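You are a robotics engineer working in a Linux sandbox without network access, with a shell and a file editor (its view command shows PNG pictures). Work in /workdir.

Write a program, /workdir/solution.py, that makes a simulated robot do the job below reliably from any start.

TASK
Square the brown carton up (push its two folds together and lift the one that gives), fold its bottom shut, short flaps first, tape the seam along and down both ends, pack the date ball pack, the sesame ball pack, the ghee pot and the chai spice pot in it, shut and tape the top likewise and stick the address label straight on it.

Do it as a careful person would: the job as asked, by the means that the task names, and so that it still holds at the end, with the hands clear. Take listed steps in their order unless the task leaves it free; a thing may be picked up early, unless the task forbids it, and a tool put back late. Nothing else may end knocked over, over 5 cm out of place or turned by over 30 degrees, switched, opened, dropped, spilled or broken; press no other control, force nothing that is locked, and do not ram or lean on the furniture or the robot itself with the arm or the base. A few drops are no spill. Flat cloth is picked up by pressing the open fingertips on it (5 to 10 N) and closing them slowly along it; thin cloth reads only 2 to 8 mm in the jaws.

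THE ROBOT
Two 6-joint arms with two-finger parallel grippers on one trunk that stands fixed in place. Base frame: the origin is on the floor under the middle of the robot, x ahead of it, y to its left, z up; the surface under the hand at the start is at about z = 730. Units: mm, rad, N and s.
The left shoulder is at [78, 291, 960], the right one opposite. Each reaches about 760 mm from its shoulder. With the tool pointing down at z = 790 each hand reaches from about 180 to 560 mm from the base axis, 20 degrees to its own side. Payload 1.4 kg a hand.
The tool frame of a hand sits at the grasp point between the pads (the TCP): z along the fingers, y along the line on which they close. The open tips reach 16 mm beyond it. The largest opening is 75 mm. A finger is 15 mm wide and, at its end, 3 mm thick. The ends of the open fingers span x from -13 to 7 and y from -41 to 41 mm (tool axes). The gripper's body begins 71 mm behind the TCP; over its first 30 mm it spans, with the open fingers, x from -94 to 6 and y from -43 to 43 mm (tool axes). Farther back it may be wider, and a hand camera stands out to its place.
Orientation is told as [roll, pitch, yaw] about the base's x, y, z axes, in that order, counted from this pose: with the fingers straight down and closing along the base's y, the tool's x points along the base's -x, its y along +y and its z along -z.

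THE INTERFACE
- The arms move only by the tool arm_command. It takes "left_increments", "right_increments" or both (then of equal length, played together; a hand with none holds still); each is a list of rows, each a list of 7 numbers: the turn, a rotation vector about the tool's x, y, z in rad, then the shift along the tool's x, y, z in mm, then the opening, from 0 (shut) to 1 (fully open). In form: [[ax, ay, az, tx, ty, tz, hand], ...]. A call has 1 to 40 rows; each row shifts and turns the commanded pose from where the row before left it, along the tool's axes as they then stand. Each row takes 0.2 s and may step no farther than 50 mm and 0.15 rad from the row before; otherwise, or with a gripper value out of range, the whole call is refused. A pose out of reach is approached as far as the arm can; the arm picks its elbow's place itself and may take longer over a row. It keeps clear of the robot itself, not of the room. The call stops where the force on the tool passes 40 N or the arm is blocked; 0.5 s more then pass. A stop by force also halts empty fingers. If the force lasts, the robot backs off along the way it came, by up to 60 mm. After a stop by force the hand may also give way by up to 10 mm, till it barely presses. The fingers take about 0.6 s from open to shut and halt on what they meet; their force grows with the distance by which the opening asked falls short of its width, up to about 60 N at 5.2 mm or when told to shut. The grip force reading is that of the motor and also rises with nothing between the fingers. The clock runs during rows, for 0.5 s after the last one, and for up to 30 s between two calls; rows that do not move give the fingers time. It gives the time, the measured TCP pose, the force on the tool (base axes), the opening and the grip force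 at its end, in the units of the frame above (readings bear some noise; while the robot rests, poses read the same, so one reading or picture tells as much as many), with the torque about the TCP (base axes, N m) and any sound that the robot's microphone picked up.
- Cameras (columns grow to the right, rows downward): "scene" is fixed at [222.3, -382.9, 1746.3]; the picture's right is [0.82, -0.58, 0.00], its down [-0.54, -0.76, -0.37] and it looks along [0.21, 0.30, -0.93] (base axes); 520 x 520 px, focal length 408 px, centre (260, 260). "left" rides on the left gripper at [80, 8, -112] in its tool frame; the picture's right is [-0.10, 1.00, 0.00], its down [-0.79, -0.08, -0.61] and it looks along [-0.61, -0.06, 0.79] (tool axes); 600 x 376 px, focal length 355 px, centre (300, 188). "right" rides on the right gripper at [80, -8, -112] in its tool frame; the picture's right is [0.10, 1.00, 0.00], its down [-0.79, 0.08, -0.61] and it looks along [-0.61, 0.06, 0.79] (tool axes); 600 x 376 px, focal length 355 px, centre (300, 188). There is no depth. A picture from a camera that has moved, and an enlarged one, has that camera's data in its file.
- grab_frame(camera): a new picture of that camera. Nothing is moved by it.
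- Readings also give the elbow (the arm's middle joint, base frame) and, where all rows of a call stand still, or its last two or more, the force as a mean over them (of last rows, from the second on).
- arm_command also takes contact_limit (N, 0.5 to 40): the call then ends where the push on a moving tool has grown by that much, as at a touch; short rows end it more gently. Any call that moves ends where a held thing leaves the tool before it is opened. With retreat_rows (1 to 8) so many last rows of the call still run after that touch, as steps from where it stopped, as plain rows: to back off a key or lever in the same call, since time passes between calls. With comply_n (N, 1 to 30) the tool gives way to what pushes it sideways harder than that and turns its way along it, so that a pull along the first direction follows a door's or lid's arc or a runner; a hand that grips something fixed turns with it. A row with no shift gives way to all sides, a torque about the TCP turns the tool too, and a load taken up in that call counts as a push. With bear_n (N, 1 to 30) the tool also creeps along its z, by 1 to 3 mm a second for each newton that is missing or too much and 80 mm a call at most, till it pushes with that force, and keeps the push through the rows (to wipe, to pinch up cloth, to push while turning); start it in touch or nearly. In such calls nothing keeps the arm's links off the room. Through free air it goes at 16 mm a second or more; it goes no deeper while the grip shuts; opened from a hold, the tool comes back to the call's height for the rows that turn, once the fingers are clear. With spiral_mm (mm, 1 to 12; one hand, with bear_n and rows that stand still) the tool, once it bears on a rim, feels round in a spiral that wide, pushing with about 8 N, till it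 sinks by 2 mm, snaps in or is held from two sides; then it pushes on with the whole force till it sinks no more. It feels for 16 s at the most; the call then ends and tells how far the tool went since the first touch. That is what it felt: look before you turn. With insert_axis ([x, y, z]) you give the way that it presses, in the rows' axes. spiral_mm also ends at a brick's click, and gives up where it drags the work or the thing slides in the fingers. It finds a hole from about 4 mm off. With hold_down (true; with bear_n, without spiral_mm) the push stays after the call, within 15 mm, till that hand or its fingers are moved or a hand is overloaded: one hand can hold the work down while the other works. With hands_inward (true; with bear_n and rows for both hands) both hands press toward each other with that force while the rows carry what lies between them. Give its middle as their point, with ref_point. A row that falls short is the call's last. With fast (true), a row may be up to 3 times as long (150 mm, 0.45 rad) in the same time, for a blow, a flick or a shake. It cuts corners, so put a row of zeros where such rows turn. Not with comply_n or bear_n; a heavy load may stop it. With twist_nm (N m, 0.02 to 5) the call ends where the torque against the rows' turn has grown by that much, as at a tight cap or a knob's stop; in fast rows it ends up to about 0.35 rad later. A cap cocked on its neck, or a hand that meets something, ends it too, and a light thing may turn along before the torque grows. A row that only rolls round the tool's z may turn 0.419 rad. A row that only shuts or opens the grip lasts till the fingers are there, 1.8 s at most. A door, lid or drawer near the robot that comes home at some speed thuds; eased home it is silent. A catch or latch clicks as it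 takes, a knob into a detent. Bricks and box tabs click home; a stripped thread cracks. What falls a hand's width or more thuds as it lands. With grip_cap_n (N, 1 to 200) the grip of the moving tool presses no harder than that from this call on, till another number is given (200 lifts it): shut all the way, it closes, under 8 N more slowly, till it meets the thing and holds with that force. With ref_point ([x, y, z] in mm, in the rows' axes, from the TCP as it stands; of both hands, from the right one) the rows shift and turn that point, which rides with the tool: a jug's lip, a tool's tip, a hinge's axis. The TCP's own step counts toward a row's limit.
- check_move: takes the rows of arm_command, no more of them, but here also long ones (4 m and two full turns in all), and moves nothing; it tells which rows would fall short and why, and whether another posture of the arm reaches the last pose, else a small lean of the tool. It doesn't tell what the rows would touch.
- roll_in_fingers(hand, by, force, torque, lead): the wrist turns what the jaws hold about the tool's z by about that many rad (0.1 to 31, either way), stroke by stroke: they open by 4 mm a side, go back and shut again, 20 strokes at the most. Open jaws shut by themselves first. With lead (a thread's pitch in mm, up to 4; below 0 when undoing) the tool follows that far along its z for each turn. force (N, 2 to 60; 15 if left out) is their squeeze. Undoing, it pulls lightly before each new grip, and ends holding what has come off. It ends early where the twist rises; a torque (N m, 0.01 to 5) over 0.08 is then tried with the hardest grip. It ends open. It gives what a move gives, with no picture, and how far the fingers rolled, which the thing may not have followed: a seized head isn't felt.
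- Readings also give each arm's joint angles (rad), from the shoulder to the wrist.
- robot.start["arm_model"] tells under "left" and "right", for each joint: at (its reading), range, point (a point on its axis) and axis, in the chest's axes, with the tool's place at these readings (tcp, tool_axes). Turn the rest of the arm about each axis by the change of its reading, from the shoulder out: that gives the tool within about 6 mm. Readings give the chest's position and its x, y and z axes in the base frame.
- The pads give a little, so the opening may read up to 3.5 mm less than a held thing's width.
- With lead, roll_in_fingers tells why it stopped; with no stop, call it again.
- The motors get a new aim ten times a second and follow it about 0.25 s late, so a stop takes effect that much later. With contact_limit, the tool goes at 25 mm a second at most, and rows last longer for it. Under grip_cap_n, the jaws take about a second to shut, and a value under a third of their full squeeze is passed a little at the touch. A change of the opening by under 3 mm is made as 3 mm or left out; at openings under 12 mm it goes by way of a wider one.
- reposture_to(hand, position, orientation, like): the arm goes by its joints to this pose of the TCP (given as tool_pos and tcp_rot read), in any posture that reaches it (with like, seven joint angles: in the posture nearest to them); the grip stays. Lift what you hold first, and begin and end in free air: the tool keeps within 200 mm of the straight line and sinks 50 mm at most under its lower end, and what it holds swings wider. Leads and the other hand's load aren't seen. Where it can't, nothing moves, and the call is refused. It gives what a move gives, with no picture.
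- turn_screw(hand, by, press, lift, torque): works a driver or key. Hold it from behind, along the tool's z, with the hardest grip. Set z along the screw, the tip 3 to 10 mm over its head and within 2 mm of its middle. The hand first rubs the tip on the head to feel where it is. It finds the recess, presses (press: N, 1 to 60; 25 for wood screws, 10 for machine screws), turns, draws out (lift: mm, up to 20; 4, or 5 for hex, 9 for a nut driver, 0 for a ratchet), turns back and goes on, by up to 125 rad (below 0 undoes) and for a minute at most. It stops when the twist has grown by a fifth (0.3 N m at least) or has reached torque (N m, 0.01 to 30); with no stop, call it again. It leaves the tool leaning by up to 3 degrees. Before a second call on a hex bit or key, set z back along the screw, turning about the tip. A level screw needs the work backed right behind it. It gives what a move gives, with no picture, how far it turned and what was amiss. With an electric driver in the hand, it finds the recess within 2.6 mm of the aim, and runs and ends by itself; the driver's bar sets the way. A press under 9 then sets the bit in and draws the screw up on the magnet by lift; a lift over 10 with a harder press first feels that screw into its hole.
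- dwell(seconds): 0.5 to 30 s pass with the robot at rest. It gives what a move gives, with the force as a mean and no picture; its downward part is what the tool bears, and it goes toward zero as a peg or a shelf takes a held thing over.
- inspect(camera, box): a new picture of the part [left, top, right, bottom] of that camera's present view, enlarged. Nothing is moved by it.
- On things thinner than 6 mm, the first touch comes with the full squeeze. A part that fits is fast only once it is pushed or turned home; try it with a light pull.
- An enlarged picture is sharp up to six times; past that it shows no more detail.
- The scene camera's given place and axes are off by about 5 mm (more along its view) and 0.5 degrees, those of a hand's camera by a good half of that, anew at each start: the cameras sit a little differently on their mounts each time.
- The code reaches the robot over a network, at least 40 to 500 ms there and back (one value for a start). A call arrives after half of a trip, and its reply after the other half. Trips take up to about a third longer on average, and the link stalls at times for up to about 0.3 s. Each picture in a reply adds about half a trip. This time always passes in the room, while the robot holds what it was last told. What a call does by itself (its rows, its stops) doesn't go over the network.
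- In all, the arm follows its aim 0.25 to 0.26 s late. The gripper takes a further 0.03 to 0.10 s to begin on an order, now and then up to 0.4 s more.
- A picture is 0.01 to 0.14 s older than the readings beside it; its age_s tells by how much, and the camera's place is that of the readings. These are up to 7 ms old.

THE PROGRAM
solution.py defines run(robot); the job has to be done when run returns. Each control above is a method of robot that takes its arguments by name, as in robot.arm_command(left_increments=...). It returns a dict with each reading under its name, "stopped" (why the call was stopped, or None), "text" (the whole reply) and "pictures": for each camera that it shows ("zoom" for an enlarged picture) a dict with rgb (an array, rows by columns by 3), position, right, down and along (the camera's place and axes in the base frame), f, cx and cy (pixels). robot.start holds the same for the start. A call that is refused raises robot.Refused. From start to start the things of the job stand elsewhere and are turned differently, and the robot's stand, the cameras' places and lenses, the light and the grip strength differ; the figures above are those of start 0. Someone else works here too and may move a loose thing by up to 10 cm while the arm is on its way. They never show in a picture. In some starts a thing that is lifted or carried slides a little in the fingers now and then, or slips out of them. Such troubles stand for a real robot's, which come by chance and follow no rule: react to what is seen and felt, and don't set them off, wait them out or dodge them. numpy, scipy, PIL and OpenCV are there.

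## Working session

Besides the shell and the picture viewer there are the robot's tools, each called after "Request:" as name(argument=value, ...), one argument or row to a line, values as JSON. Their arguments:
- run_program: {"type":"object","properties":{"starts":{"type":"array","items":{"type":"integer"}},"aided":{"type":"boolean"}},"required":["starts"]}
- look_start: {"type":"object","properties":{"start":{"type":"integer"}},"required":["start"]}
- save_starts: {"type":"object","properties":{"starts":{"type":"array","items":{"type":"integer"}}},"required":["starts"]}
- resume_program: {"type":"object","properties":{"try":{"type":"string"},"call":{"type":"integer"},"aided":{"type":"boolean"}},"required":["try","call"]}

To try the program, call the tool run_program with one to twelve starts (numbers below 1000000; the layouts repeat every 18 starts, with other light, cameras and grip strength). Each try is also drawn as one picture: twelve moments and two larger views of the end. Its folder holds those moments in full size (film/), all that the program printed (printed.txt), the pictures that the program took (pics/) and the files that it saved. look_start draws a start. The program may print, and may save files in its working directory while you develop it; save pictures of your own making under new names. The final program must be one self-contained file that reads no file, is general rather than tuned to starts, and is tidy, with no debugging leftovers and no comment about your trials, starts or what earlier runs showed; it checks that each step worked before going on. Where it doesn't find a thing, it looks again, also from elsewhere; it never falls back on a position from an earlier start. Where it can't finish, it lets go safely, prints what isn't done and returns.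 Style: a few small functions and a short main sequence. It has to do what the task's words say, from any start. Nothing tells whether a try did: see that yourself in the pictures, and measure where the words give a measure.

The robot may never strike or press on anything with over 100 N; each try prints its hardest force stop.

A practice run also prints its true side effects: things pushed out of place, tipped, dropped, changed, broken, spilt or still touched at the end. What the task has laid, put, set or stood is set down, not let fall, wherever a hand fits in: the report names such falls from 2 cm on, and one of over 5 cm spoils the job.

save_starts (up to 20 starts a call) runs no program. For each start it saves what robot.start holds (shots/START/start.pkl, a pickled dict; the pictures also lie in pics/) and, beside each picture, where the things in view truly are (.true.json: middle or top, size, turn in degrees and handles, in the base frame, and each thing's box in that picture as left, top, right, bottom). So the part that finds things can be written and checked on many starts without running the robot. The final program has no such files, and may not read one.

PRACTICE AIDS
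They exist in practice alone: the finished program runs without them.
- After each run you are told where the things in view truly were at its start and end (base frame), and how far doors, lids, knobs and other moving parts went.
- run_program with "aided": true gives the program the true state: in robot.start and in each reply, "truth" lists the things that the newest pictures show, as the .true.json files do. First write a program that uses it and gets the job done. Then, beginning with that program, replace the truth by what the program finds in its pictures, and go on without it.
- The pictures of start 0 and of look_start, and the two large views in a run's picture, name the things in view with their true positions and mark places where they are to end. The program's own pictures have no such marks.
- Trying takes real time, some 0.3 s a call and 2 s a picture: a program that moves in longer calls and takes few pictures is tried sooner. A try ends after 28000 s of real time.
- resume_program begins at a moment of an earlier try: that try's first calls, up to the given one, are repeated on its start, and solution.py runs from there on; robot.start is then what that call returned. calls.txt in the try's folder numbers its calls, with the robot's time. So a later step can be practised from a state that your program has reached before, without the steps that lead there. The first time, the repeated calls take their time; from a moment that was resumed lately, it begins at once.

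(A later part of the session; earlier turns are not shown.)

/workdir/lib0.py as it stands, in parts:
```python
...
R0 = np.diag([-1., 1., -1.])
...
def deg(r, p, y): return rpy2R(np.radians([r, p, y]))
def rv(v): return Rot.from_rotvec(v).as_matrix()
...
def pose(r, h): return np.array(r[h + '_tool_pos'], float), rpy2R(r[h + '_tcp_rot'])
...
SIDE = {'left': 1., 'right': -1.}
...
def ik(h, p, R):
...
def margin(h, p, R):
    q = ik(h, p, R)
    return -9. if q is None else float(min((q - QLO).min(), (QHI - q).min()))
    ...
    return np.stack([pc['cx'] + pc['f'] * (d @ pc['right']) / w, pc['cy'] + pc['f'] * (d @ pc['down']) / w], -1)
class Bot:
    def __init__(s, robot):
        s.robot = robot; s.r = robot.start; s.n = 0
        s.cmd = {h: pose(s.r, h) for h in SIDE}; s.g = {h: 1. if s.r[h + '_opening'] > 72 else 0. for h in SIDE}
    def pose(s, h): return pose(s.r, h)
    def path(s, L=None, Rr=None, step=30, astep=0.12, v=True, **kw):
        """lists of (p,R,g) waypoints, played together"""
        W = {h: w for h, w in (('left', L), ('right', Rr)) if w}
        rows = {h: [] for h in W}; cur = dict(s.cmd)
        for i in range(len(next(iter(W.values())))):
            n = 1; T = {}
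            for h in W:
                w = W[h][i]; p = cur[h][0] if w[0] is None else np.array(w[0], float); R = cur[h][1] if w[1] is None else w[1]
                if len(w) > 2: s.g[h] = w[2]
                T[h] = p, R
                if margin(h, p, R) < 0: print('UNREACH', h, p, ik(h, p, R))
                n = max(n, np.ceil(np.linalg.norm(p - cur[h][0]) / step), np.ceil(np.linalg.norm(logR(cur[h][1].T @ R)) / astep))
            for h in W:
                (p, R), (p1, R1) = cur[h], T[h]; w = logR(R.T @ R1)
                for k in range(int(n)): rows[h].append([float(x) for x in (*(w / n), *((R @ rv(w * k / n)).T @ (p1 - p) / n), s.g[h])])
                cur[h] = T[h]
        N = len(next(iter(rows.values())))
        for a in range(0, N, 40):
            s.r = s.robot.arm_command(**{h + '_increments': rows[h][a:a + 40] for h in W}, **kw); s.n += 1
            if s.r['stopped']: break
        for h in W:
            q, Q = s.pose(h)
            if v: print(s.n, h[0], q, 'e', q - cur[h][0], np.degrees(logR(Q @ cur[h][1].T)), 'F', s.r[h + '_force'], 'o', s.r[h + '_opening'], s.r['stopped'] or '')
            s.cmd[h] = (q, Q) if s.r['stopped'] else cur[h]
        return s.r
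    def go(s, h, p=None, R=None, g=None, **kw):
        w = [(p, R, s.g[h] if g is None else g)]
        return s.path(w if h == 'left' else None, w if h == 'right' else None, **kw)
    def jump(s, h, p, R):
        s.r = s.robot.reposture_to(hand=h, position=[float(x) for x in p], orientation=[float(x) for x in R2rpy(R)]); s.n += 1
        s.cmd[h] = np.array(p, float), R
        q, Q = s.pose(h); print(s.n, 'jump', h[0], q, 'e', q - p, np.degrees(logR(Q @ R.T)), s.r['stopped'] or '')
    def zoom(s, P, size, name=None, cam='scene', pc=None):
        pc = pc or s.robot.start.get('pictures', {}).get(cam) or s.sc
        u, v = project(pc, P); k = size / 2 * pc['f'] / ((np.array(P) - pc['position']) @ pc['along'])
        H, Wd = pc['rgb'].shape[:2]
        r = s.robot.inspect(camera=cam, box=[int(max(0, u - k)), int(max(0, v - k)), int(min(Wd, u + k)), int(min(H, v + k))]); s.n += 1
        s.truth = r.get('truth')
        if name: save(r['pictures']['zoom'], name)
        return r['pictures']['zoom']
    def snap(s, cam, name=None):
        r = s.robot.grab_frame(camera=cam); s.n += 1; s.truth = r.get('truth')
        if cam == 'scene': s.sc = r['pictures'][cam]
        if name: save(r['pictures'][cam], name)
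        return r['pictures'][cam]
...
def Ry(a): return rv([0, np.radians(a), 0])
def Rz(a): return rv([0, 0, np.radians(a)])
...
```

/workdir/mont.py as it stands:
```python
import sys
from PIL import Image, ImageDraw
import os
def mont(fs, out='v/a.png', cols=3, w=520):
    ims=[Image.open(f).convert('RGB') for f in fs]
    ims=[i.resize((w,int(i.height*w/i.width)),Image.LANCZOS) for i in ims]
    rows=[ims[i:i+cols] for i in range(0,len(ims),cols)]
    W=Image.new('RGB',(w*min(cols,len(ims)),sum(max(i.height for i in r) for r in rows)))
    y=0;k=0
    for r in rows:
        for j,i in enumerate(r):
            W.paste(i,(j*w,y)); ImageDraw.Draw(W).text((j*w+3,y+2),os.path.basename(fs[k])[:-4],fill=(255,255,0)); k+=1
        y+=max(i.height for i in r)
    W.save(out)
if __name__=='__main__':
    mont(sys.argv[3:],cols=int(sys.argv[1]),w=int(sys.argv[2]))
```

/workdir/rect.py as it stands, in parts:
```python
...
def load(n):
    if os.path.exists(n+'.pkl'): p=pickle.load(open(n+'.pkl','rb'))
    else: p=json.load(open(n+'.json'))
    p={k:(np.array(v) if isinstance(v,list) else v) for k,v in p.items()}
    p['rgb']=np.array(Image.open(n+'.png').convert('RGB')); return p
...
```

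Request:
resume_program(
  try="006_start0",
  call=14,
  aided=true,
)

```text
start 0: the program ran to its end; ended at 46 s after 7 calls; force stops 1, the hardest at 40 N; side effects: post chai is still touched; picture: runs/009_start0/film.png
truly, at the start (base frame, mm): brown carton middle [407.0, -113.0, 732.0], turned -91.0 degrees; date ball pack middle [558.0, 227.0, 761.0], turned -75.0 degrees; brown carton inside top [362.0, -112.0, 808.0], turned -91.0 degrees; sesame ball pack middle [476.0, 205.0, 761.0], turned -75.0 degrees; ghee pot middle [373.0, 224.0, 763.0], turned -75.0 degrees; chai spice pot middle [396.0, 137.0, 761.0], turned -75.0 degrees; address label middle [694.0, -15.0, 805.0], turned -72.0 degrees; brown carton left bottom flap middle [323.0, -77.0, 738.0], turned to 0.0 degrees (shut 90.0, open 0.0); brown carton front bottom flap middle [318.0, -112.0, 732.0], turned to 0.0 degrees (shut 90.0, open 0.0); brown carton left wall middle [408.0, -78.0, 738.0], turned to 2.0 degrees (shut 90.0, open 0.0); brown carton back bottom flap middle [316.0, -262.0, 741.0], turned to 0.0 degrees (shut 90.0, open 0.0); brown carton back wall middle [405.0, -263.0, 741.0], turned to 178.0 degrees (shut 90.0, open 0.0); brown carton left top flap middle [493.0, -79.0, 738.0], turned to 0.0 degrees (shut 90.0, open 0.0); brown carton front top flap middle [496.0, -115.0, 732.0], turned to 0.0 degrees (shut 90.0, open 0.0); order board middle [461.0, 201.0, 736.0], turned -75.0 degrees; brown carton back top flap middle [493.0, -265.0, 741.0], turned to 0.0 degrees (shut 90.0, open 0.0)
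truly, at the end (base frame, mm): brown carton middle [406.0, -114.0, 732.0], turned -91.0 degrees; date ball pack middle [558.0, 226.0, 761.0], turned -75.0 degrees; brown carton inside top [362.0, -114.0, 808.0], turned -91.0 degrees; sesame ball pack middle [476.0, 205.0, 761.0], turned -75.0 degrees; ghee pot middle [373.0, 224.0, 763.0], turned -75.0 degrees; chai spice pot middle [397.0, 138.0, 762.0], turned -75.0 degrees; address label middle [694.0, -15.0, 805.0], turned -72.0 degrees; brown carton left wall middle [407.0, -70.0, 770.0], turned to 27.3 degrees (shut 90.0, open 0.0); brown carton left top flap middle [492.0, -71.0, 770.0], turned to 0.0 degrees (shut 90.0, open 0.0); brown carton left bottom flap middle [322.0, -69.0, 770.0], turned to 0.0 degrees (shut 90.0, open 0.0); brown carton right wall middle [404.0, -292.0, 766.0], turned to 27.3 degrees (shut 90.0, open 0.0); brown carton front top flap middle [495.0, -116.0, 732.0], turned to 0.8 degrees (shut 90.0, open 0.0); brown carton front bottom flap middle [318.0, -113.0, 732.0], turned to 0.5 degrees (shut 90.0, open 0.0); brown carton right top flap middle [489.0, -293.0, 766.0], turned to -0.0 degrees (shut 90.0, open 0.0); brown carton back wall middle [405.0, -248.0, 804.0], turned to 152.7 degrees (shut 90.0, open 0.0); brown carton right bottom flap middle [319.0, -291.0, 766.0], turned to -0.0 degrees (shut 90.0, open 0.0)
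truly, parts that move: brown carton left bottom flap turns from 90 (shut) to 0 (open) degrees: 0 at the start, 0 to 0 on the way, 0 at the end; brown carton front bottom flap turns from 90 (shut) to 0 (open) degrees: 0 at the start, 0 to 0.6 on the way, 0.5 at the end; brown carton left wall turns from 90 (shut) to 0 (open) degrees: 2 at the start, 2 to 81 on the way, 27.3 at the end; brown carton back bottom flap turns from 90 (shut) to 0 (open) degrees: 0 at the start, 0 to 0 on the way, 0 at the end; brown carton back wall turns from 90 (shut) to 0 (open) degrees: 178 at the start, 99 to 178 on the way, 152.7 at the end; brown carton left top flap turns from 90 (shut) to 0 (open) degrees: 0 at the start, 0 to 0 on the way, 0 at the end; brown carton front top flap turns from 90 (shut) to 0 (open) degrees: 0 at the start, 0 to 0.9 on the way, 0.8 at the end; brown carton back top flap turns from 90 (shut) to 0 (open) degrees: 0 at the start, 0 to 0 on the way, -0 at the end
1 r [ 402.4 -405.9  840.1] e [1.8 5.5 1.9] [ 1.3 -0.4 -0.3] F [-9.4, 5.0, 1.4] o 0.0 
  T rel C[406, -108, 732] y-91 t0 bW152 fB1 fT1 lB0 lT0 lW28 rB-0 rT-0 rW28
  T 10s C[406, -108, 732] y-91 t0 bW152 fB1 fT1 lB0 lT0 lW28 rB-0 rT-0 rW28
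4 l [408.6  14.  775.4] e [ 0.7 -5.5  0.1] [-0.  -1.4 -0.2] F [1.2, -1.2, 1.7] o 0.0 
5 l [413.   12.4 763.9] e [ 5.1 -7.1  8.6] [-1.2 -3.3 -0.4] F [-3.4, 0.4, 9.2] o 0.0 
  T left C[406, -114, 732] y-91 t0 bW153 fB0 fT1 lB0 lT0 lW27 rB-0 rT-0 rW27
```

```bash
cd /workdir; cat >> lib0.py <<'E'
ez = np.array([0, 0, 1.])
def reach(b, h, p, R, n=2, **kw):
    p = np.array(p, float)
    q, Q = b.pose(h); c, Cc = b.cmd[h]
    b.go(h, p + (c - q), Cc @ Q.T @ R, v=False, **kw)
    for i in range(n):
        q, Q = b.pose(h); c, Cc = b.cmd[h]
        b.go(h, c + (p - q), R @ Q.T @ Cc, v=False)
def gunframe(yaw, al):
    t = Rz(yaw)[:, 0]; a = np.radians(al)
    return np.c_[np.cos(a) * ez - np.sin(a) * t, np.sin(a) * ez + np.cos(a) * t, np.cross(ez, t)]
GRIP = np.array([-50, -16.5, 0.]); ROLLER = np.array([141.5, -50.5, 0]); GT = Ry(-45) @ R0
def guntool(roller, G): return np.array(roller, float) + G @ (GRIP - ROLLER), G @ GT
def gunnow(b):
    p, R = b.pose('right'); G = R @ GT.T
    return p + G @ (ROLLER - GRIP), G
def pgun(b, tag=''):
    c, G = gunnow(b); print(b.n, tag, 'roller', c, 'al %.0f' % (np.degrees(np.arctan2(G[2, 1], G[2, 0])) % 360), 'gz', G[:, 2] * 57.3, 'F', b.r['right_force'], 'M', b.r['right_moment'], b.r['right_opening'], b.r['stopped'] or '', [l for l in b.r['text'].split('\n') if 'sound' in l or 'hear' in l])
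E
cat > exp.py <<'E'
def run(robot):
    b = Bot(robot)
    G = Rz(-12); g = np.array([428, -500, 759.]) + G @ GRIP; R = G @ GT
    b.go('right', g + 90 * ez, R, 0.7)
    reach(b, 'right', g + 40 * ez, R); b.snap('right', 'g0')
    reach(b, 'right', g, R); b.snap('right', 'g1')
    b.go('right', g=0); b.go('right', g=0)
    b.go('right', g + 150 * ez); b.snap('right', 'g2')
    G = gunframe(150, 150); t = Rz(150)[:, 0]; S = np.array([500, -260, 742 + 12.])
    b.go('right', *guntool(S + 120 * ez, G))
    reach(b, 'right', *guntool(S + 30 * ez, G)); pgun(b)
    b.zoom(S + 60 * ez, 300, 'g3'); print([x for x in b.truth if 'gun' in x['name'] or 'tape' in x['name']])
    for i in range(3):
        b.go('right', b.cmd['right'][0] - 20 * ez, step=5, v=False); pgun(b)
    b.zoom(S + 60 * ez, 300, 'g4')
    for i in range(4):
        b.go('right', b.cmd['right'][0] + 30 * t, step=5, v=False); pgun(b)
    b.zoom(S + 60 * t + 30 * ez, 300, 'g5');  print([x for x in b.truth if 'gun' in x['name'] or 'tape' in x['name']])
E
cat lib0.py exp.py > solution.py
```

```text
(no output)
```

Request:
run_program(
  starts=[7],
  aided=true,
)

```text
start 7: the program ran to its end; ended at 43 s after 27 calls; force stops 0; side effects: post gun is still touched; picture: runs/010_start7/film.png
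truly, at the start (base frame, mm): brown carton middle [392.0, -111.0, 732.0], turned -111.0 degrees; date ball pack middle [320.0, 127.0, 761.0], turned 161.0 degrees; brown carton inside top [350.0, -95.0, 808.0], turned -111.0 degrees; sesame ball pack middle [347.0, 208.0, 761.0], turned 161.0 degrees; ghee pot middle [421.0, 283.0, 763.0], turned 161.0 degrees; chai spice pot middle [335.0, 312.0, 761.0], turned 161.0 degrees; address label middle [632.0, 49.0, 805.0], turned -104.0 degrees; brown carton left bottom flap middle [325.0, -48.0, 738.0], turned to 0.0 degrees (shut 90.0, open 0.0); brown carton front bottom flap middle [309.0, -80.0, 732.0], turned to 0.0 degrees (shut 90.0, open 0.0); brown carton left wall middle [404.0, -78.0, 738.0], turned to 2.0 degrees (shut 90.0, open 0.0); brown carton back bottom flap middle [255.0, -220.0, 741.0], turned to 0.0 degrees (shut 90.0, open 0.0); brown carton back wall middle [339.0, -251.0, 741.0], turned to 178.0 degrees (shut 90.0, open 0.0); brown carton right bottom flap middle [247.0, -254.0, 734.0], turned to -0.0 degrees (shut 90.0, open 0.0); brown carton left top flap middle [484.0, -108.0, 738.0], turned to 0.0 degrees (shut 90.0, open 0.0); brown carton front top flap middle [475.0, -143.0, 732.0], turned to 0.0 degrees (shut 90.0, open 0.0); brown carton right wall middle [326.0, -284.0, 734.0], turned to 2.0 degrees (shut 90.0, open 0.0)
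truly, at the end (base frame, mm): brown carton middle [391.0, -111.0, 732.0], turned -111.0 degrees; date ball pack middle [320.0, 127.0, 761.0], turned 161.0 degrees; brown carton inside top [349.0, -95.0, 808.0], turned -111.0 degrees; sesame ball pack middle [347.0, 208.0, 761.0], turned 161.0 degrees; ghee pot middle [421.0, 283.0, 763.0], turned 161.0 degrees; chai spice pot middle [335.0, 312.0, 761.0], turned 161.0 degrees; address label middle [632.0, 49.0, 805.0], turned -104.0 degrees; red tape gun middle [408.0, -188.0, 897.0], turned -18.0 degrees; brown carton back wall middle [338.0, -251.0, 741.0], turned to 178.0 degrees (shut 90.0, open 0.0); brown carton back bottom flap middle [255.0, -220.0, 741.0], turned to 0.0 degrees (shut 90.0, open 0.0); brown carton right wall middle [325.0, -284.0, 734.0], turned to 2.0 degrees (shut 90.0, open 0.0); brown carton back top flap middle [421.0, -283.0, 741.0], turned to 0.4 degrees (shut 90.0, open 0.0); brown carton left wall middle [404.0, -78.0, 738.0], turned to 2.0 degrees (shut 90.0, open 0.0); brown carton front bottom flap middle [308.0, -79.0, 732.0], turned to 0.0 degrees (shut 90.0, open 0.0); brown carton front top flap middle [474.0, -143.0, 732.0], turned to 0.0 degrees (shut 90.0, open 0.0); brown carton right bottom flap middle [246.0, -254.0, 734.0], turned to -0.0 degrees (shut 90.0, open 0.0)
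truly, parts that move: brown carton left bottom flap turns from 90 (shut) to 0 (open) degrees: 0 at the start, 0 to 0 on the way, 0 at the end; brown carton front bottom flap turns from 90 (shut) to 0 (open) degrees: 0 at the start, 0 to 0 on the way, 0 at the end; brown carton left wall turns from 90 (shut) to 0 (open) degrees: 2 at the start, 2 to 2 on the way, 2 at the end; brown carton back bottom flap turns from 90 (shut) to 0 (open) degrees: 0 at the start, 0 to 0 on the way, 0 at the end; brown carton back wall turns from 90 (shut) to 0 (open) degrees: 178 at the start, 178 to 178 on the way, 178 at the end; brown carton right bottom flap turns from 90 (shut) to 0 (open) degrees: -0 at the start, -0 to -0 on the way, -0 at the end; brown carton left top flap turns from 90 (shut) to 0 (open) degrees: 0 at the start, 0 to 0 on the way, 0 at the end; brown carton front top flap turns from 90 (shut) to 0 (open) degrees: 0 at the start, 0 to 0 on the way, 0 at the end
1 r [ 370.8 -505.8  847.7] e [-4.9 -0.1 -1.3] [ 0.3  0.5 -0.2] F [-2.5, 2.8, 0.7] o 53.0 
10 r [ 376.2 -503.2  759.1] e [ 0.3  1.4 -0.9] [ 0.6 -0.1  0. ] F [-0.3, -0.4, 0.0] o 21.8 
11 r [ 376.2 -503.2  759.1] e [ 0.3  1.4 -0.9] [ 0.6 -0.1  0. ] F [0.4, -0.3, 0.0] o 21.8 
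12 r [ 354.9 -493.2  883.2] e [-20.8  12.5 -25.8] [ 3.2  5.9 -0.7] F [-0.8, 1.0, -9.1] o 21.8 
14 r [ 430.5 -229.5 1026.6] e [-12.1  -2.7 -30.2] [-0.3  7.6 -0.9] F [1.2, -0.7, -0.3] o 21.8 
17  roller [ 500.5 -258.5  784.2] al 150 gz [-28.3 -49.8   0. ] F [-2.2, 0.1, -4.2] M [0.1, 0.28, -0.02] 21.8  []
[{'name': 'red tape gun', 'centre': [481.0, -231.0, 948.0], 'size': [307.0, 125.0, 58.0], 'yaw': -19.0, 'tilt': 96, 'foot_top_z': [786.0, 1111.0], 'handles': [[416.0, -206.0, 1013.0]]}]
19  roller [ 501.7 -258.7  767.7] al 150 gz [-28.2 -49.9  -0. ] F [-1.3, 0.1, -2.6] M [0.07, 0.38, 0.03] 21.8  []
20  roller [ 503.  -257.8  748.8] al 149 gz [-28.2 -49.9  -0.2] F [-1.5, -0.8, 0.2] M [0.13, 0.44, 0.07] 21.8  []
21  roller [ 502.5 -258.   728.7] al 150 gz [-28.1 -49.9  -0.2] F [-1.1, -1.7, -3.0] M [0.04, 0.37, 0.04] 21.8  []
23  roller [ 475.6 -244.4  727.2] al 150 gz [-28.1 -50.    0.1] F [4.2, -0.9, -5.8] M [0.04, 0.25, 0.06] 21.8  []
24  roller [ 456.3 -229.7  732.1] al 148 gz [-27.7 -50.2  -0.2] F [6.6, -3.4, -5.2] M [0.03, 0.33, 0.1] 21.8  []
UNREACH right [ 379.  -178.   940.7] [ 0.1 -0.2  2.8 -0.4  1.1  2.1]
25  roller [ 439.8 -221.5  732.2] al 148 gz [-27.5 -50.3   0.1] F [3.8, -0.9, -4.5] M [0.09, 0.23, 0.09] 21.8  []
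UNREACH right [ 353.  -163.   940.7] [ 0.1 -0.4  2.9 -0.4  1.2  2.1]
26  roller [ 431.2 -221.1  732.5] al 148 gz [-27.4 -50.3   0.4] F [1.1, 0.4, -7.1] M [0.0, 0.15, 0.01] 21.8  []
[{'name': 'red tape gun', 'centre': [408.0, -188.0, 897.0], 'size': [307.0, 125.0, 58.0], 'yaw': -18.0, 'tilt': 96, 'foot_top_z': [736.0, 1058.0], 'handles': [[340.0, -164.0, 959.0]]}]
```

```bash
cd /workdir; python3 mont.py 3 520 runs/010_start7/g?.png
```

```text
(no output)
```

View /workdir/v/a.png

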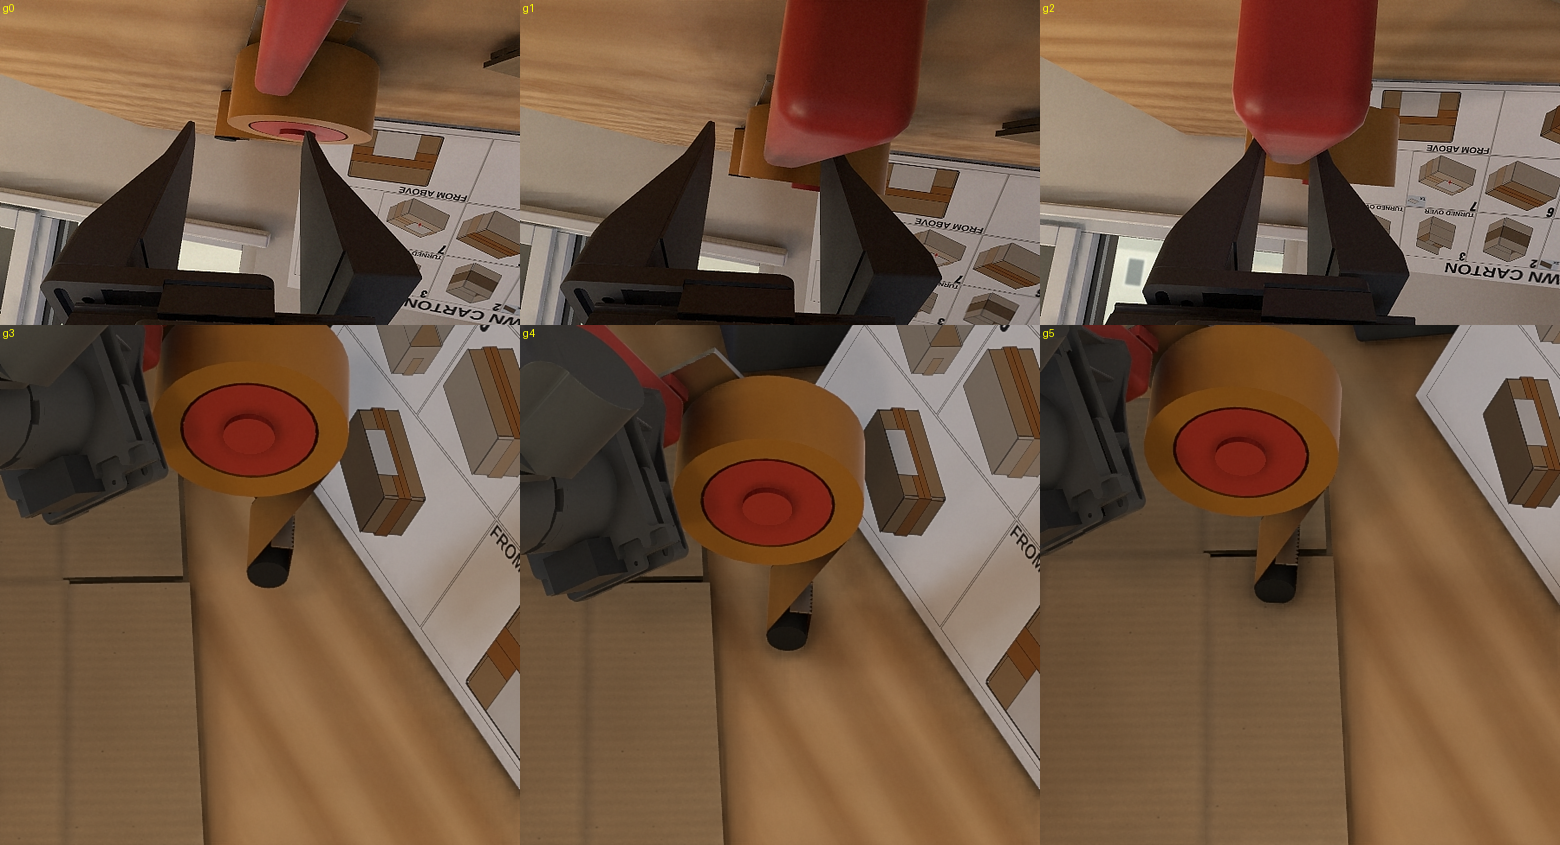

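```bash
cd /workdir; python3 - <<'E'
exec(open('/workdir/lib0.py').read())
np.set_printoptions(precision=2)
for yaw in (120,150,180,210):
  for al in (120,150,180,210):
    print(yaw,al,[ik('right',*guntool(S,gunframe(yaw,al))) for S in ([440,-270,754],[400,-200,843])])
E
cat > exp.py <<'E'
def run(robot):
    b = Bot(robot); b.sc = pickle.load(open('/workdir/shots/7/start.pkl','rb'))['pictures']['scene']
    G = gunframe(180, 170); t = Rz(180)[:, 0]; S = np.array([440, -230, 742 + 12.])
    b.go('right', b.cmd['right'][0] + 60 * ez)
    b.go('right', *guntool(S + 50 * ez, G))
    reach(b, 'right', *guntool(S + 5 * ez, G)); pgun(b)
    for i in range(4):
        b.go('right', b.cmd['right'][0] - 15 * ez, step=5, v=False); pgun(b)
    b.zoom(S + 30 * ez, 300, 'g4')
    for i in range(4):
        b.go('right', b.cmd['right'][0] + 25 * t, step=5, v=False); pgun(b)
    b.zoom(S + 60 * t + 30 * ez, 300, 'g5');  print([x for x in b.truth if 'gun' in x['name'] or 'tape' in x['name']])
E
cat lib0.py exp.py > solution.py
```

```text
120 120 [array([ 0.82,  0.29,  2.9 , -1.  ,  2.49,  2.47]), array([ 1.15, -0.08,  2.52,  0.15,  2.71,  2.93])]
120 150 [array([ 0.25, -0.28,  2.76, -0.24,  1.72,  2.58]), array([ 0.66, -0.5 ,  2.47,  0.35,  2.03,  2.85])]
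120 180 [array([-0.27,  0.  ,  2.36,  0.17,  1.04,  2.52]), array([-0.02, -0.35,  2.28,  0.5 ,  1.2 ,  2.74])]
120 210 [array([-0.52,  0.57,  1.78,  0.7 ,  0.66,  2.37]), array([-0.39,  0.16,  1.98,  0.75,  0.68,  2.57])]
150 120 [array([ 0.12,  0.94,  3.29, -2.3 ,  1.37,  1.88]), array([ 0.86, -1.  ,  3.06, -0.07,  2.06,  2.16])]
150 150 [array([-0.21, -0.21,  2.67, -0.05,  0.97,  1.9 ]), array([ 0.15, -0.63,  2.54,  0.37,  1.23,  2.18])]
150 180 [array([-0.33,  0.35,  1.88,  0.72,  0.8 ,  1.84]), array([-0.15,  0.01,  1.93,  0.85,  0.85,  2.07])]
150 210 [array([-0.39,  1.18,  0.7 ,  1.66,  0.72,  1.75]), array([-0.27,  0.72,  1.17,  1.51,  0.69,  1.92])]
180 120 [array([-0.65,  0.18,  2.72,  0.07,  0.37,  0.57]), array([-0.4 , -0.74,  2.9 ,  0.29,  0.48,  1.14])]
180 150 [array([-0.41,  0.21,  2.15,  0.71,  0.66,  0.97]), array([-0.21, -0.21,  2.21,  0.83,  0.7 ,  1.29])]
180 180 [array([-0.28,  0.76,  1.24,  1.41,  0.82,  1.19]), array([-0.13,  0.45,  1.38,  1.44,  0.79,  1.39])]
180 210 [None, None]
210 120 [array([-0.68,  0.81,  1.77,  1.46,  0.6 , -0.6 ]), array([-0.57,  0.34,  2.09,  1.49,  0.52, -0.46])]
210 150 [array([-0.4 ,  0.7 ,  1.45,  1.51,  0.79,  0.2 ]), array([-0.26,  0.34,  1.63,  1.56,  0.72,  0.4 ])]
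210 180 [None, array([-0.03,  0.97,  0.52,  2.13,  0.92,  0.86])]
210 210 [None, None]
```

Request:
resume_program(
  try="010_start7",
  call=21,
  aided=true,
)

```text
start 7: the program ran to its end; ended at 56 s after 15 calls; force stops 0; side effects: post gun is still touched; picture: runs/011_start7/film.png
truly, at the start (base frame, mm): brown carton middle [392.0, -111.0, 732.0], turned -111.0 degrees; date ball pack middle [320.0, 127.0, 761.0], turned 161.0 degrees; brown carton inside top [350.0, -95.0, 808.0], turned -111.0 degrees; sesame ball pack middle [347.0, 208.0, 761.0], turned 161.0 degrees; ghee pot middle [421.0, 283.0, 763.0], turned 161.0 degrees; chai spice pot middle [335.0, 312.0, 761.0], turned 161.0 degrees; address label middle [632.0, 49.0, 805.0], turned -104.0 degrees; brown carton left bottom flap middle [325.0, -48.0, 738.0], turned to 0.0 degrees (shut 90.0, open 0.0); brown carton front bottom flap middle [309.0, -80.0, 732.0], turned to 0.0 degrees (shut 90.0, open 0.0); brown carton left wall middle [404.0, -78.0, 738.0], turned to 2.0 degrees (shut 90.0, open 0.0); brown carton back bottom flap middle [255.0, -220.0, 741.0], turned to 0.0 degrees (shut 90.0, open 0.0); brown carton back wall middle [339.0, -251.0, 741.0], turned to 178.0 degrees (shut 90.0, open 0.0); brown carton right bottom flap middle [247.0, -254.0, 734.0], turned to -0.0 degrees (shut 90.0, open 0.0); brown carton left top flap middle [484.0, -108.0, 738.0], turned to 0.0 degrees (shut 90.0, open 0.0); brown carton front top flap middle [475.0, -143.0, 732.0], turned to 0.0 degrees (shut 90.0, open 0.0); brown carton right wall middle [326.0, -284.0, 734.0], turned to 2.0 degrees (shut 90.0, open 0.0)
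truly, at the end (base frame, mm): brown carton middle [317.0, -99.0, 732.0], turned -104.0 degrees; date ball pack middle [320.0, 127.0, 761.0], turned 161.0 degrees; brown carton inside top [274.0, -89.0, 808.0], turned -104.0 degrees; sesame ball pack middle [347.0, 208.0, 761.0], turned 161.0 degrees; ghee pot middle [421.0, 283.0, 763.0], turned 161.0 degrees; chai spice pot middle [335.0, 312.0, 761.0], turned 161.0 degrees; address label middle [632.0, 49.0, 805.0], turned -104.0 degrees; red tape gun middle [410.0, -204.0, 889.0], turned 20.0 degrees; brown carton back top flap middle [367.0, -266.0, 741.0], turned to 0.5 degrees (shut 90.0, open 0.0); brown carton back wall middle [281.0, -245.0, 741.0], turned to 178.0 degrees (shut 90.0, open 0.0); brown carton right top flap middle [355.0, -299.0, 734.0], turned to -0.1 degrees (shut 90.0, open 0.0); brown carton right wall middle [273.0, -279.0, 734.0], turned to 2.0 degrees (shut 90.0, open 0.0); brown carton front top flap middle [404.0, -121.0, 732.0], turned to -0.1 degrees (shut 90.0, open 0.0); brown carton left top flap middle [408.0, -86.0, 738.0], turned to 0.5 degrees (shut 90.0, open 0.0); brown carton left wall middle [326.0, -65.0, 738.0], turned to 2.0 degrees (shut 90.0, open 0.0); brown carton back bottom flap middle [195.0, -223.0, 741.0], turned to 0.0 degrees (shut 90.0, open 0.0)
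truly, parts that move: brown carton left bottom flap turns from 90 (shut) to 0 (open) degrees: 0 at the start, 0 to 0 on the way, 0 at the end; brown carton front bottom flap turns from 90 (shut) to 0 (open) degrees: 0 at the start, 0 to 0 on the way, 0 at the end; brown carton left wall turns from 90 (shut) to 0 (open) degrees: 2 at the start, 2 to 2 on the way, 2 at the end; brown carton back bottom flap turns from 90 (shut) to 0 (open) degrees: 0 at the start, 0 to 0 on the way, 0 at the end; brown carton back wall turns from 90 (shut) to 0 (open) degrees: 178 at the start, 178 to 178 on the way, 178 at the end; brown carton right bottom flap turns from 90 (shut) to 0 (open) degrees: -0 at the start, -0 to -0 on the way, -0 at the end; brown carton left top flap turns from 90 (shut) to 0 (open) degrees: 0 at the start, -0.1 to 0.5 on the way, 0.5 at the end; brown carton front top flap turns from 90 (shut) to 0 (open) degrees: 0 at the start, -0.1 to 0.4 on the way, -0.1 at the end
1 r [ 435.9 -224.1  965.8] e [-7.3  0.9 -5.2] [-0.1 -0.2 -0.2] F [-3.9, 1.1, -6.1] o 21.8 
2 r [ 435.  -231.1 1006.7] e [-5.2 -1.1  8.2] [-3.  -3.7  1. ] F [-6.5, 3.0, -6.6] o 21.8 
5  roller [ 442.3 -228.6  759.3] al 170 gz [ -0.2 -57.3  -0.5] F [2.2, -0.9, -2.6] M [-0.15, 0.19, 0.01] 21.8  []
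6  roller [ 449.2 -223.6  757.8] al 168 gz [ -0.3 -57.3  -1.6] F [0.7, 0.0, 1.9] M [-0.2, 0.19, 0.01] 21.8  []
7  roller [ 461.3 -214.8  755.5] al 166 gz [ -0.2 -57.2  -3.4] F [0.3, -0.9, 2.7] M [-0.16, 0.07, -0.01] 21.8  []
8  roller [ 473.9 -206.3  752.8] al 164 gz [  0.1 -57.   -5.4] F [1.8, -0.5, 4.7] M [-0.04, -0.1, -0.03] 21.8  []
9  roller [ 489.2 -206.9  739.6] al 162 gz [  0.2 -57.   -5.9] F [-2.6, 1.1, 3.6] M [0.04, -0.31, -0.1] 21.8  []
11  roller [ 479.8 -207.5  738.3] al 159 gz [  1.3 -57.   -5.5] F [2.5, -0.3, 3.8] M [-0.05, -0.48, -0.07] 21.8  []
12  roller [ 460.4 -206.8  737.9] al 158 gz [  1.6 -57.   -5.7] F [6.7, -1.5, 4.0] M [0.06, -0.57, -0.08] 21.8  []
13  roller [ 442.5 -205.4  737.2] al 157 gz [  1.7 -56.9  -6.2] F [4.6, -1.4, 5.0] M [0.07, -0.66, -0.13] 21.8  []
14  roller [ 423.7 -203.1  737. ] al 156 gz [  1.9 -56.9  -6.9] F [3.6, -0.8, 5.2] M [0.1, -0.7, -0.08] 21.8  []
[{'name': 'red tape gun', 'centre': [410.0, -204.0, 889.0], 'size': [307.0, 125.0, 58.0], 'yaw': 20.0, 'tilt': 99, 'foot_top_z': [723.0, 1055.0], 'handles': [[347.0, -221.0, 958.0]]}]
```

```bash
cd /workdir; python3 mont.py 2 520 runs/011_start7/g?.png
```

```text
(no output)
```

View /workdir/v/a.png

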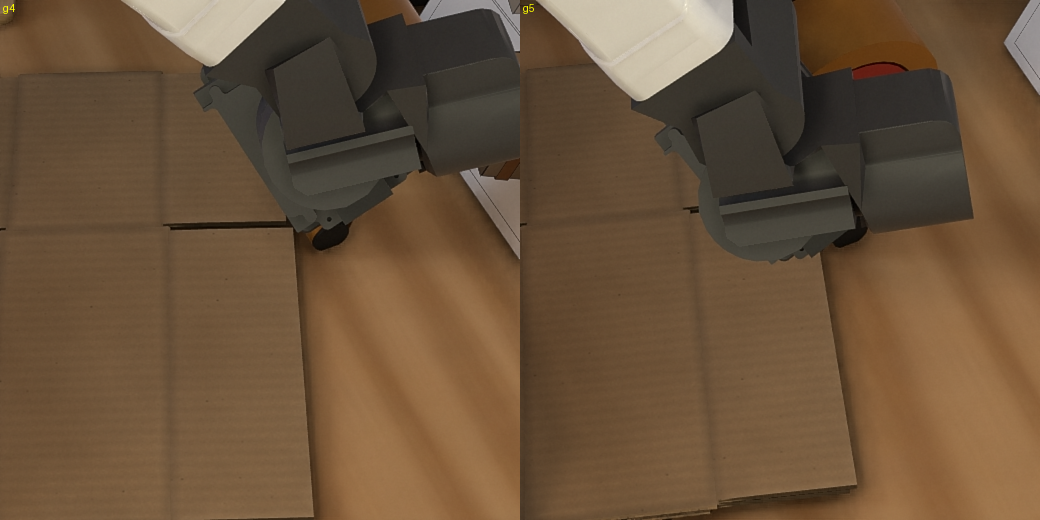

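```bash
cd /workdir; python3 - <<'E'
s=open('lib0.py').read()
s=s.replace("""        for h in W:
            q, Q = s.pose(h)
""","""        for h in W:
            q, Q = s.pose(h)
            LOG.append((h, cur[h], {k: v for k, v in s.r.items() if k != 'text'})); pickle.dump(LOG, open('log.pkl', 'wb'))
""").replace("class Bot:","LOG = []\nclass Bot:")
s+='''
def fk(h, q, jac=False):
    s = SIDE[h]; R = Rz(np.degrees(-s * q[0])); P = [np.array([60, 300 * s, 960.])]; A = [np.array([0, 0, -s])]
    p = P[0] + R @ [20, 0, 0]; P.append(p); A.append(R[:, 1]); R = R @ rv([0, q[1], 0])
    p = p + R @ [0, 0, 264]; P.append(p); A.append(R[:, 1]); R = R @ rv([0, q[2] - np.pi / 2, 0])
    p = p + R @ [245, 0, 60]; P.append(p); A.append(R[:, 1]); R = R @ rv([0, q[3], 0])
    p = p + R @ [74, 0, 0]; P.append(p); A.append(s * R[:, 2]); R = R @ rv([0, 0, s * (q[4] - np.pi / 2)])
    P.append(p); A.append(-s * R[:, 0]); R = R @ rv([-s * q[5], 0, 0])
    p = p + R @ [166.3, 0, -44]; R = R @ np.array([[0, 0, 1], [0, 1, 0], [-1, 0, 0.]])
    if jac: return p, R, np.array(P), np.array(A)
    return p, R
def jacobian(h, q, at=None):
    p, R, P, A = fk(h, q, True)
    return np.vstack([np.cross(A, (p if at is None else at) - P).T, A.T])
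def joints(r, h): return np.delete(np.array(r[h + '_joint angles'], float), 2)
'''
open('lib0.py','w').write(s)
E
cat > exp.py <<'E'
def run(robot):
    b = Bot(robot); rng = np.random.default_rng(1); k = 0; out = []
    for h in ('left', 'right'):
        o = 'left' if h == 'right' else 'right'
        b.go(o, [230, 520 * SIDE[o], 1000], deg(0, -10, 30 * SIDE[o]), v=False)
        if h == 'left':
            b.snap('scene', 'scene')
            for i, (x, y) in enumerate([(700, -280), (620, 20), (380, 230), (380, -150), (400, -490)]): b.zoom([x, y, 780], 380, f's{i}')
        n = 0
        while n < 22:
            T = np.array([[612, 22, 805], [720, -280, 860], [380, 200, 770]][rng.integers(3)]) + rng.normal(0, 25, 3)
            p = np.array([rng.uniform(280, 560), SIDE[h] * rng.uniform(-100, 350), rng.uniform(880, 1100)])
            d = T - p; d /= np.linalg.norm(d)
            x = np.cross(d, ez); x /= np.linalg.norm(x); x = rv(d * rng.uniform(-1.2, 1.2)) @ -x
            cam = np.c_[x, np.cross(d, x), d]
            tl = np.array([0, 1, 0.]), np.array([-.46, 0, .888]); tc = np.c_[tl[0], np.cross(tl[1], tl[0]), tl[1]]
            R = Rot.from_matrix(cam @ tc.T).as_matrix()
            if margin(h, p, R) < 0.15 or np.linalg.norm(T - p) < 120 or (p[0] > 500 and p[1] < -20): continue
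            try: b.jump(h, p, R)
            except robot.Refused as e: print(str(e)[:80]); continue
            b.go(h, v=False)
            pc = b.snap(h, f'c{k:02d}'); out.append((f'c{k:02d}', h, joints(b.r, h), b.cmd[h], b.truth)); k += 1; n += 1
    pickle.dump(out, open('views.pkl', 'wb'))
    b.jump('right', [400, -200, 850], deg(0, 0, 0)); b.go('right', g=0)
    b.go('right', [400, -200, 750], step=10)
    for d in ([0, 30, 0], [0, -30, 0], [30, 0, 0], [-30, 0, 0]): b.go('right', np.add([400, -200, 735], d), step=10)
E
cat lib0.py exp.py > solution.py
```

```text
(no output)
```

Request:
run_program(
  starts=[8],
  aided=true,
)

```text
start 8: the program ran to its end; ended at 136 s after 147 calls; force stops 1, the hardest at 40 N; side effects: post carton back is still touched; picture: runs/012_start8/film.png
truly, at the start (base frame, mm): brown carton middle [397.0, -88.0, 732.0], turned -104.0 degrees; date ball pack middle [422.0, 142.0, 761.0], turned -153.0 degrees; brown carton inside top [354.0, -77.0, 808.0], turned -104.0 degrees; sesame ball pack middle [383.0, 217.0, 761.0], turned -153.0 degrees; ghee pot middle [380.0, 322.0, 763.0], turned -153.0 degrees; chai spice pot middle [300.0, 281.0, 761.0], turned -153.0 degrees; address label middle [612.0, 22.0, 805.0], turned -66.0 degrees; order board middle [376.0, 231.0, 736.0], turned -153.0 degrees; brown carton front bottom flap middle [311.0, -66.0, 732.0], turned to 0.0 degrees (shut 90.0, open 0.0); brown carton left bottom flap middle [323.0, -33.0, 738.0], turned to 0.0 degrees (shut 90.0, open 0.0); brown carton left wall middle [405.0, -54.0, 738.0], turned to 2.0 degrees (shut 90.0, open 0.0); brown carton back bottom flap middle [273.0, -211.0, 741.0], turned to 0.0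 degrees (shut 90.0, open 0.0); brown carton back wall middle [360.0, -233.0, 741.0], turned to 178.0 degrees (shut 90.0, open 0.0); brown carton left top flap middle [488.0, -75.0, 738.0], turned to 0.0 degrees (shut 90.0, open 0.0); brown carton front top flap middle [483.0, -110.0, 732.0], turned to 0.0 degrees (shut 90.0, open 0.0); brown carton back top flap middle [446.0, -255.0, 741.0], turned to 0.0 degrees (shut 90.0, open 0.0)
truly, at the end (base frame, mm): date ball pack middle [422.0, 142.0, 761.0], turned -153.0 degrees; brown carton inside top [355.0, -74.0, 811.0], turned -104.0 degrees; sesame ball pack middle [383.0, 217.0, 761.0], turned -153.0 degrees; ghee pot middle [380.0, 322.0, 763.0], turned -153.0 degrees; chai spice pot middle [300.0, 281.0, 761.0], turned -153.0 degrees; address label middle [612.0, 22.0, 805.0], turned -66.0 degrees; brown carton back wall middle [363.0, -229.0, 740.0], turned to 178.0 degrees (shut 90.0, open 0.0); brown carton back top flap middle [450.0, -250.0, 740.0], turned to 0.0 degrees (shut 90.0, open 0.0); brown carton back bottom flap middle [277.0, -208.0, 740.0], turned to 0.0 degrees (shut 90.0, open 0.0); brown carton front top flap middle [485.0, -104.0, 734.0], turned to 0.1 degrees (shut 90.0, open 0.0); brown carton left wall middle [407.0, -49.0, 741.0], turned to 2.0 degrees (shut 90.0, open 0.0); brown carton left top flap middle [490.0, -69.0, 741.0], turned to 0.0 degrees (shut 90.0, open 0.0); brown carton front bottom flap middle [312.0, -62.0, 734.0], turned to 0.0 degrees (shut 90.0, open 0.0); brown carton left bottom flap middle [324.0, -29.0, 741.0], turned to 0.0 degrees (shut 90.0, open 0.0); red tape gun middle [395.0, -492.0, 759.0], turned 0.0 degrees; carton leaflet middle [710.0, -280.0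, 863.0], turned -90.0 degrees
truly, parts that move: brown carton front bottom flap turns from 90 (shut) to 0 (open) degrees: 0 at the start, 0 to 0 on the way, 0 at the end; brown carton left bottom flap turns from 90 (shut) to 0 (open) degrees: 0 at the start, 0 to 0 on the way, 0 at the end; brown carton left wall turns from 90 (shut) to 0 (open) degrees: 2 at the start, 2 to 2 on the way, 2 at the end; brown carton back bottom flap turns from 90 (shut) to 0 (open) degrees: 0 at the start, 0 to 0 on the way, 0 at the end; brown carton back wall turns from 90 (shut) to 0 (open) degrees: 178 at the start, 178 to 178 on the way, 178 at the end; brown carton left top flap turns from 90 (shut) to 0 (open) degrees: 0 at the start, 0 to 0 on the way, 0 at the end; brown carton front top flap turns from 90 (shut) to 0 (open) degrees: 0 at the start, 0 to 0.1 on the way, 0.1 at the end; brown carton back top flap turns from 90 (shut) to 0 (open) degrees: 0 at the start, 0 to 0 on the way, 0 at the end
.8] e [ 2.  0. -1.] [0.4 0.  0.4] 
59 jump l [342.9 153.2 966.7] e [0.6 0.3 1.4] [-0.2  0.1  0.1] 
62 jump l [ 447.6   28.1 1053.9] e [-0.9 -1.3  1.7] [-0.  -0.8 -0.2] 
65 jump l [430.4 175.8 888.9] e [2.2 0.6 1.4] [ 0.1 -0.5  0.2] 
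68 jump l [352.4  20.3 939.9] e [-0.5  1.3 -3.5] [0.9 1.  0.2] 
71 jump l [ 290.1   92.7 1030.6] e [ 0.6 -0.6 -0.1] [ 0.1 -0.2  0.1] 
75 jump r [ 306.1 -333.  1045.6] e [ 0.1  0.4 -0.1] [ 0.5  0.4 -0.4] 
78 jump r [ 457.3 -176.9  887.5] e [0.4 0.5 0.4] [-0.1 -0.7  0.1] 
81 jump r [322.5  92.2 896.6] e [-3.3  2.9  2.2] [ 0.5 -0.4  0.7] 
84 jump r [ 440.6 -335.3  978.1] e [-0.6 -0.3 -2.7] [-0.   0.5  0.1] 
87 jump r [ 357.9 -311.4  992.4] e [ 0.1 -0.7 -0.9] [ 0.4  0.4 -0.1] 
90 jump r [ 455.4 -123.5  891.7] e [0.9 0.8 3.6] [ 0.5 -0.3 -0. ] 
93 jump r [336.5 -60.1 996.3] e [-0.6 -1.1 -3.2] [-0.5  0.4 -0.4] 
96 jump r [451.3 -12.3 900.4] e [-0.6  0.3 -1.7] [-0.   0.   0.1] 
99 jump r [ 362.4 -266.8  980.6] e [-1.5 -0.5 -2.1] [-0.3  1.  -0.3] 
102 jump r [ 484.  -290.9  891.6] e [ 0.6 -0.3  0.7] [-0.5 -0.5  0.3] 
105 jump r [ 411.4 -260.4 1019.7] e [-1.  -0.4 -1.7] [-0.2  0.6 -0.2] 
108 jump r [ 319.4 -151.8 1005.6] e [ 1.  -1.6 -0.6] [-0.3  0.2 -0.8] 
111 jump r [ 380.6 -150.5 1083.6] e [-0.5 -1.3 -0.1] [0.  0.2 0.1] 
114 jump r [307.8 -67.9 982.5] e [0.5 1.5 2.1] [ 0.3 -0.7  0.5] 
117 jump r [ 337.1 -152.  1048.5] e [-1.   0.7 -2.6] [-0.1  0.5  0.1] 
120 jump r [490.2 -61.3 901.6] e [1.3 0.3 2.4] [ 0.  -0.7 -0.2] 
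123 jump r [318.1 -92.5 994.7] e [-0.6 -1.6 -3. ] [-0.7  0.5 -0.3] 
126 jump r [ 372.1 -171.9 1039.2] e [-0.1  1.2 -1.1] [-0.3  0.3  0.3] 
129 jump r [ 431.4 -125.1  926.9] e [-0.5 -1.6  1.5] [0.3 0.  0.1] 
132 jump r [ 344.4 -226.6  984.3] e [-0.8 -0.1 -2.1] [-0.2  0.7 -0.2] 
135 jump r [341.8 -58.1 965.2] e [0.7 0.  0.7] [ 0.5 -0.4 -0.1] 
138 jump r [325.3 -55.3 898.6] e [-0.2  1.1  0.4] [ 0.1 -0.4  0.2] 
141 jump r [ 401.2 -200.8  851.3] e [ 1.2 -0.8  1.3] [-0.  -0.5 -0.2] 
142 r [ 401.4 -200.1  851.4] e [ 1.4 -0.1  1.4] [ 0.1 -0.6 -0.2] F [0.6, 0.7, 0.4] o 0.0 
143 r [ 401.5 -201.   757.9] e [ 1.5 -1.   7.9] [ 0.1 -0.3  0. ] F [-0.2, 1.3, 4.0] o 0.0 
144 r [ 402.8 -184.   756.6] e [  2.8 -14.   21.6] [-2.3 -0.2  0.2] F [-3.0, -4.9, 10.0] o 0.0 
145 r [ 404.8 -202.1  756.2] e [ 4.8 27.9 21.2] [ 6.1 -0.3  0.1] F [4.3, 5.5, 9.5] o 0.0 
146 r [ 406.5 -197.   755.7] e [-23.5   3.   20.7] [ 1.8  5.5 -0.1] F [-8.1, -0.6, 9.0] o 0.0 
147 r [ 401.4 -194.5  757.9] e [31.4  5.5 22.9] [ 2.1 -6.  -0.1] F [4.5, -1.8, 11.6] o 0.0
```

```bash
cd /workdir; grep -n "stopped" runs/012_start8/printed.txt | cut -c1-200; python3 - <<'E'
exec(open('/workdir/lib0.py').read())
np.set_printoptions(precision=3)
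L=[]
for r in ('012_start8',): L+=pickle.load(open(f'runs/{r}/log.pkl','rb'))
X=[];Y=[]
for h,c,r in L:
    if r['stopped']: continue
    p,R=pose(r,h); q=ik(h,p,R); qc=ik(h,*c)
    J=jacobian(h,q); J[:3]/=1000
    tau=-J.T@np.r_[r[h+'_force'],r[h+'_moment']]
    X.append(qc-q);Y.append(tau)
X=np.array(X);Y=np.array(Y)
print(np.abs(fk(h,q)[0]-p).max(), np.abs(fk(h,q)[1]-R).max())
print(np.c_[X,Y][-8:])
for j in range(6):
    k=X[:,j]@Y[:,j]/(X[:,j]@X[:,j]); print(j,k,np.std(Y[:,j]-k*X[:,j]),np.std(Y[:-5,j]),np.std(X[:-5,j]))
E
```

```text
5.684341886080802e-14 4.440892098500626e-16
[[ 0.001  0.007 -0.009  0.013  0.001 -0.002  0.064  0.027 -0.271 -0.219 -0.012 -0.03 ]
 [-0.004  0.005 -0.004  0.007 -0.004 -0.001 -0.173 -0.225 -0.464 -0.231  0.046 -0.003]
 [ 0.001  0.007 -0.003  0.006 -0.001 -0.003 -0.179  0.205  0.317  0.154  0.126 -0.031]
 [ 0.004  0.02   0.004 -0.018  0.001  0.004 -0.424  1.435  0.746 -0.067  0.203 -0.097]
 [ 0.019  0.05   0.012 -0.071 -0.039  0.022  1.292  2.544 -0.121 -1.476 -0.564  0.272]
 [-0.024  0.04   0.03  -0.043  0.104 -0.023 -1.435  4.14   3.482  0.775  0.945 -0.339]
 [ 0.001  0.041 -0.005 -0.121  0.053  0.001 -0.616  1.428 -1.753 -2.455  0.448  0.011]
 [ 0.012  0.055  0.037  0.019  0.008  0.01   1.039  4.538  3.451  0.607 -0.222  0.096]]
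0 66.56559509211672 0.2859110790239931 0.32138049409968855 0.0025122635046747627
1 56.261301499711706 0.563582965445692 0.24384831515848931 0.006344337386214871
2 87.6838545734401 0.5378593225827313 0.6018271222630308 0.005582352225858453
3 12.338408821825745 0.4837878656910321 0.37795566285859183 0.0076746507491433184
4 8.662077308099752 0.13624683610027638 0.11895634030258156 0.004310503719049628
5 9.425700492424198 0.06199604450768677 0.05580010300421119 0.0035826032475639977
```

```bash
cd /workdir; python3 - <<'E'
import pickle
L=pickle.load(open('runs/012_start8/log.pkl','rb'))
for i,(h,c,r) in enumerate(L):
    if r['stopped']: print(i,h,c[0],r['stopped'],r[h+'_tool_pos'])
E
grep -n -i "force\|stop" runs/012_start8/printed.txt | cut -c1-250|head; python3 mont.py 4 390 runs/012_start8/c0[0-7].png runs/012_start8/c3[0-7].png
```

```text
23 left [ 230.  520. 1000.] stopped in row 15 (left hand): the force on the tool passed its limit at 40 N (the readings are from after the stop); the commanded pose is now the measured one [231.0, 499.7, 1003.2]
```

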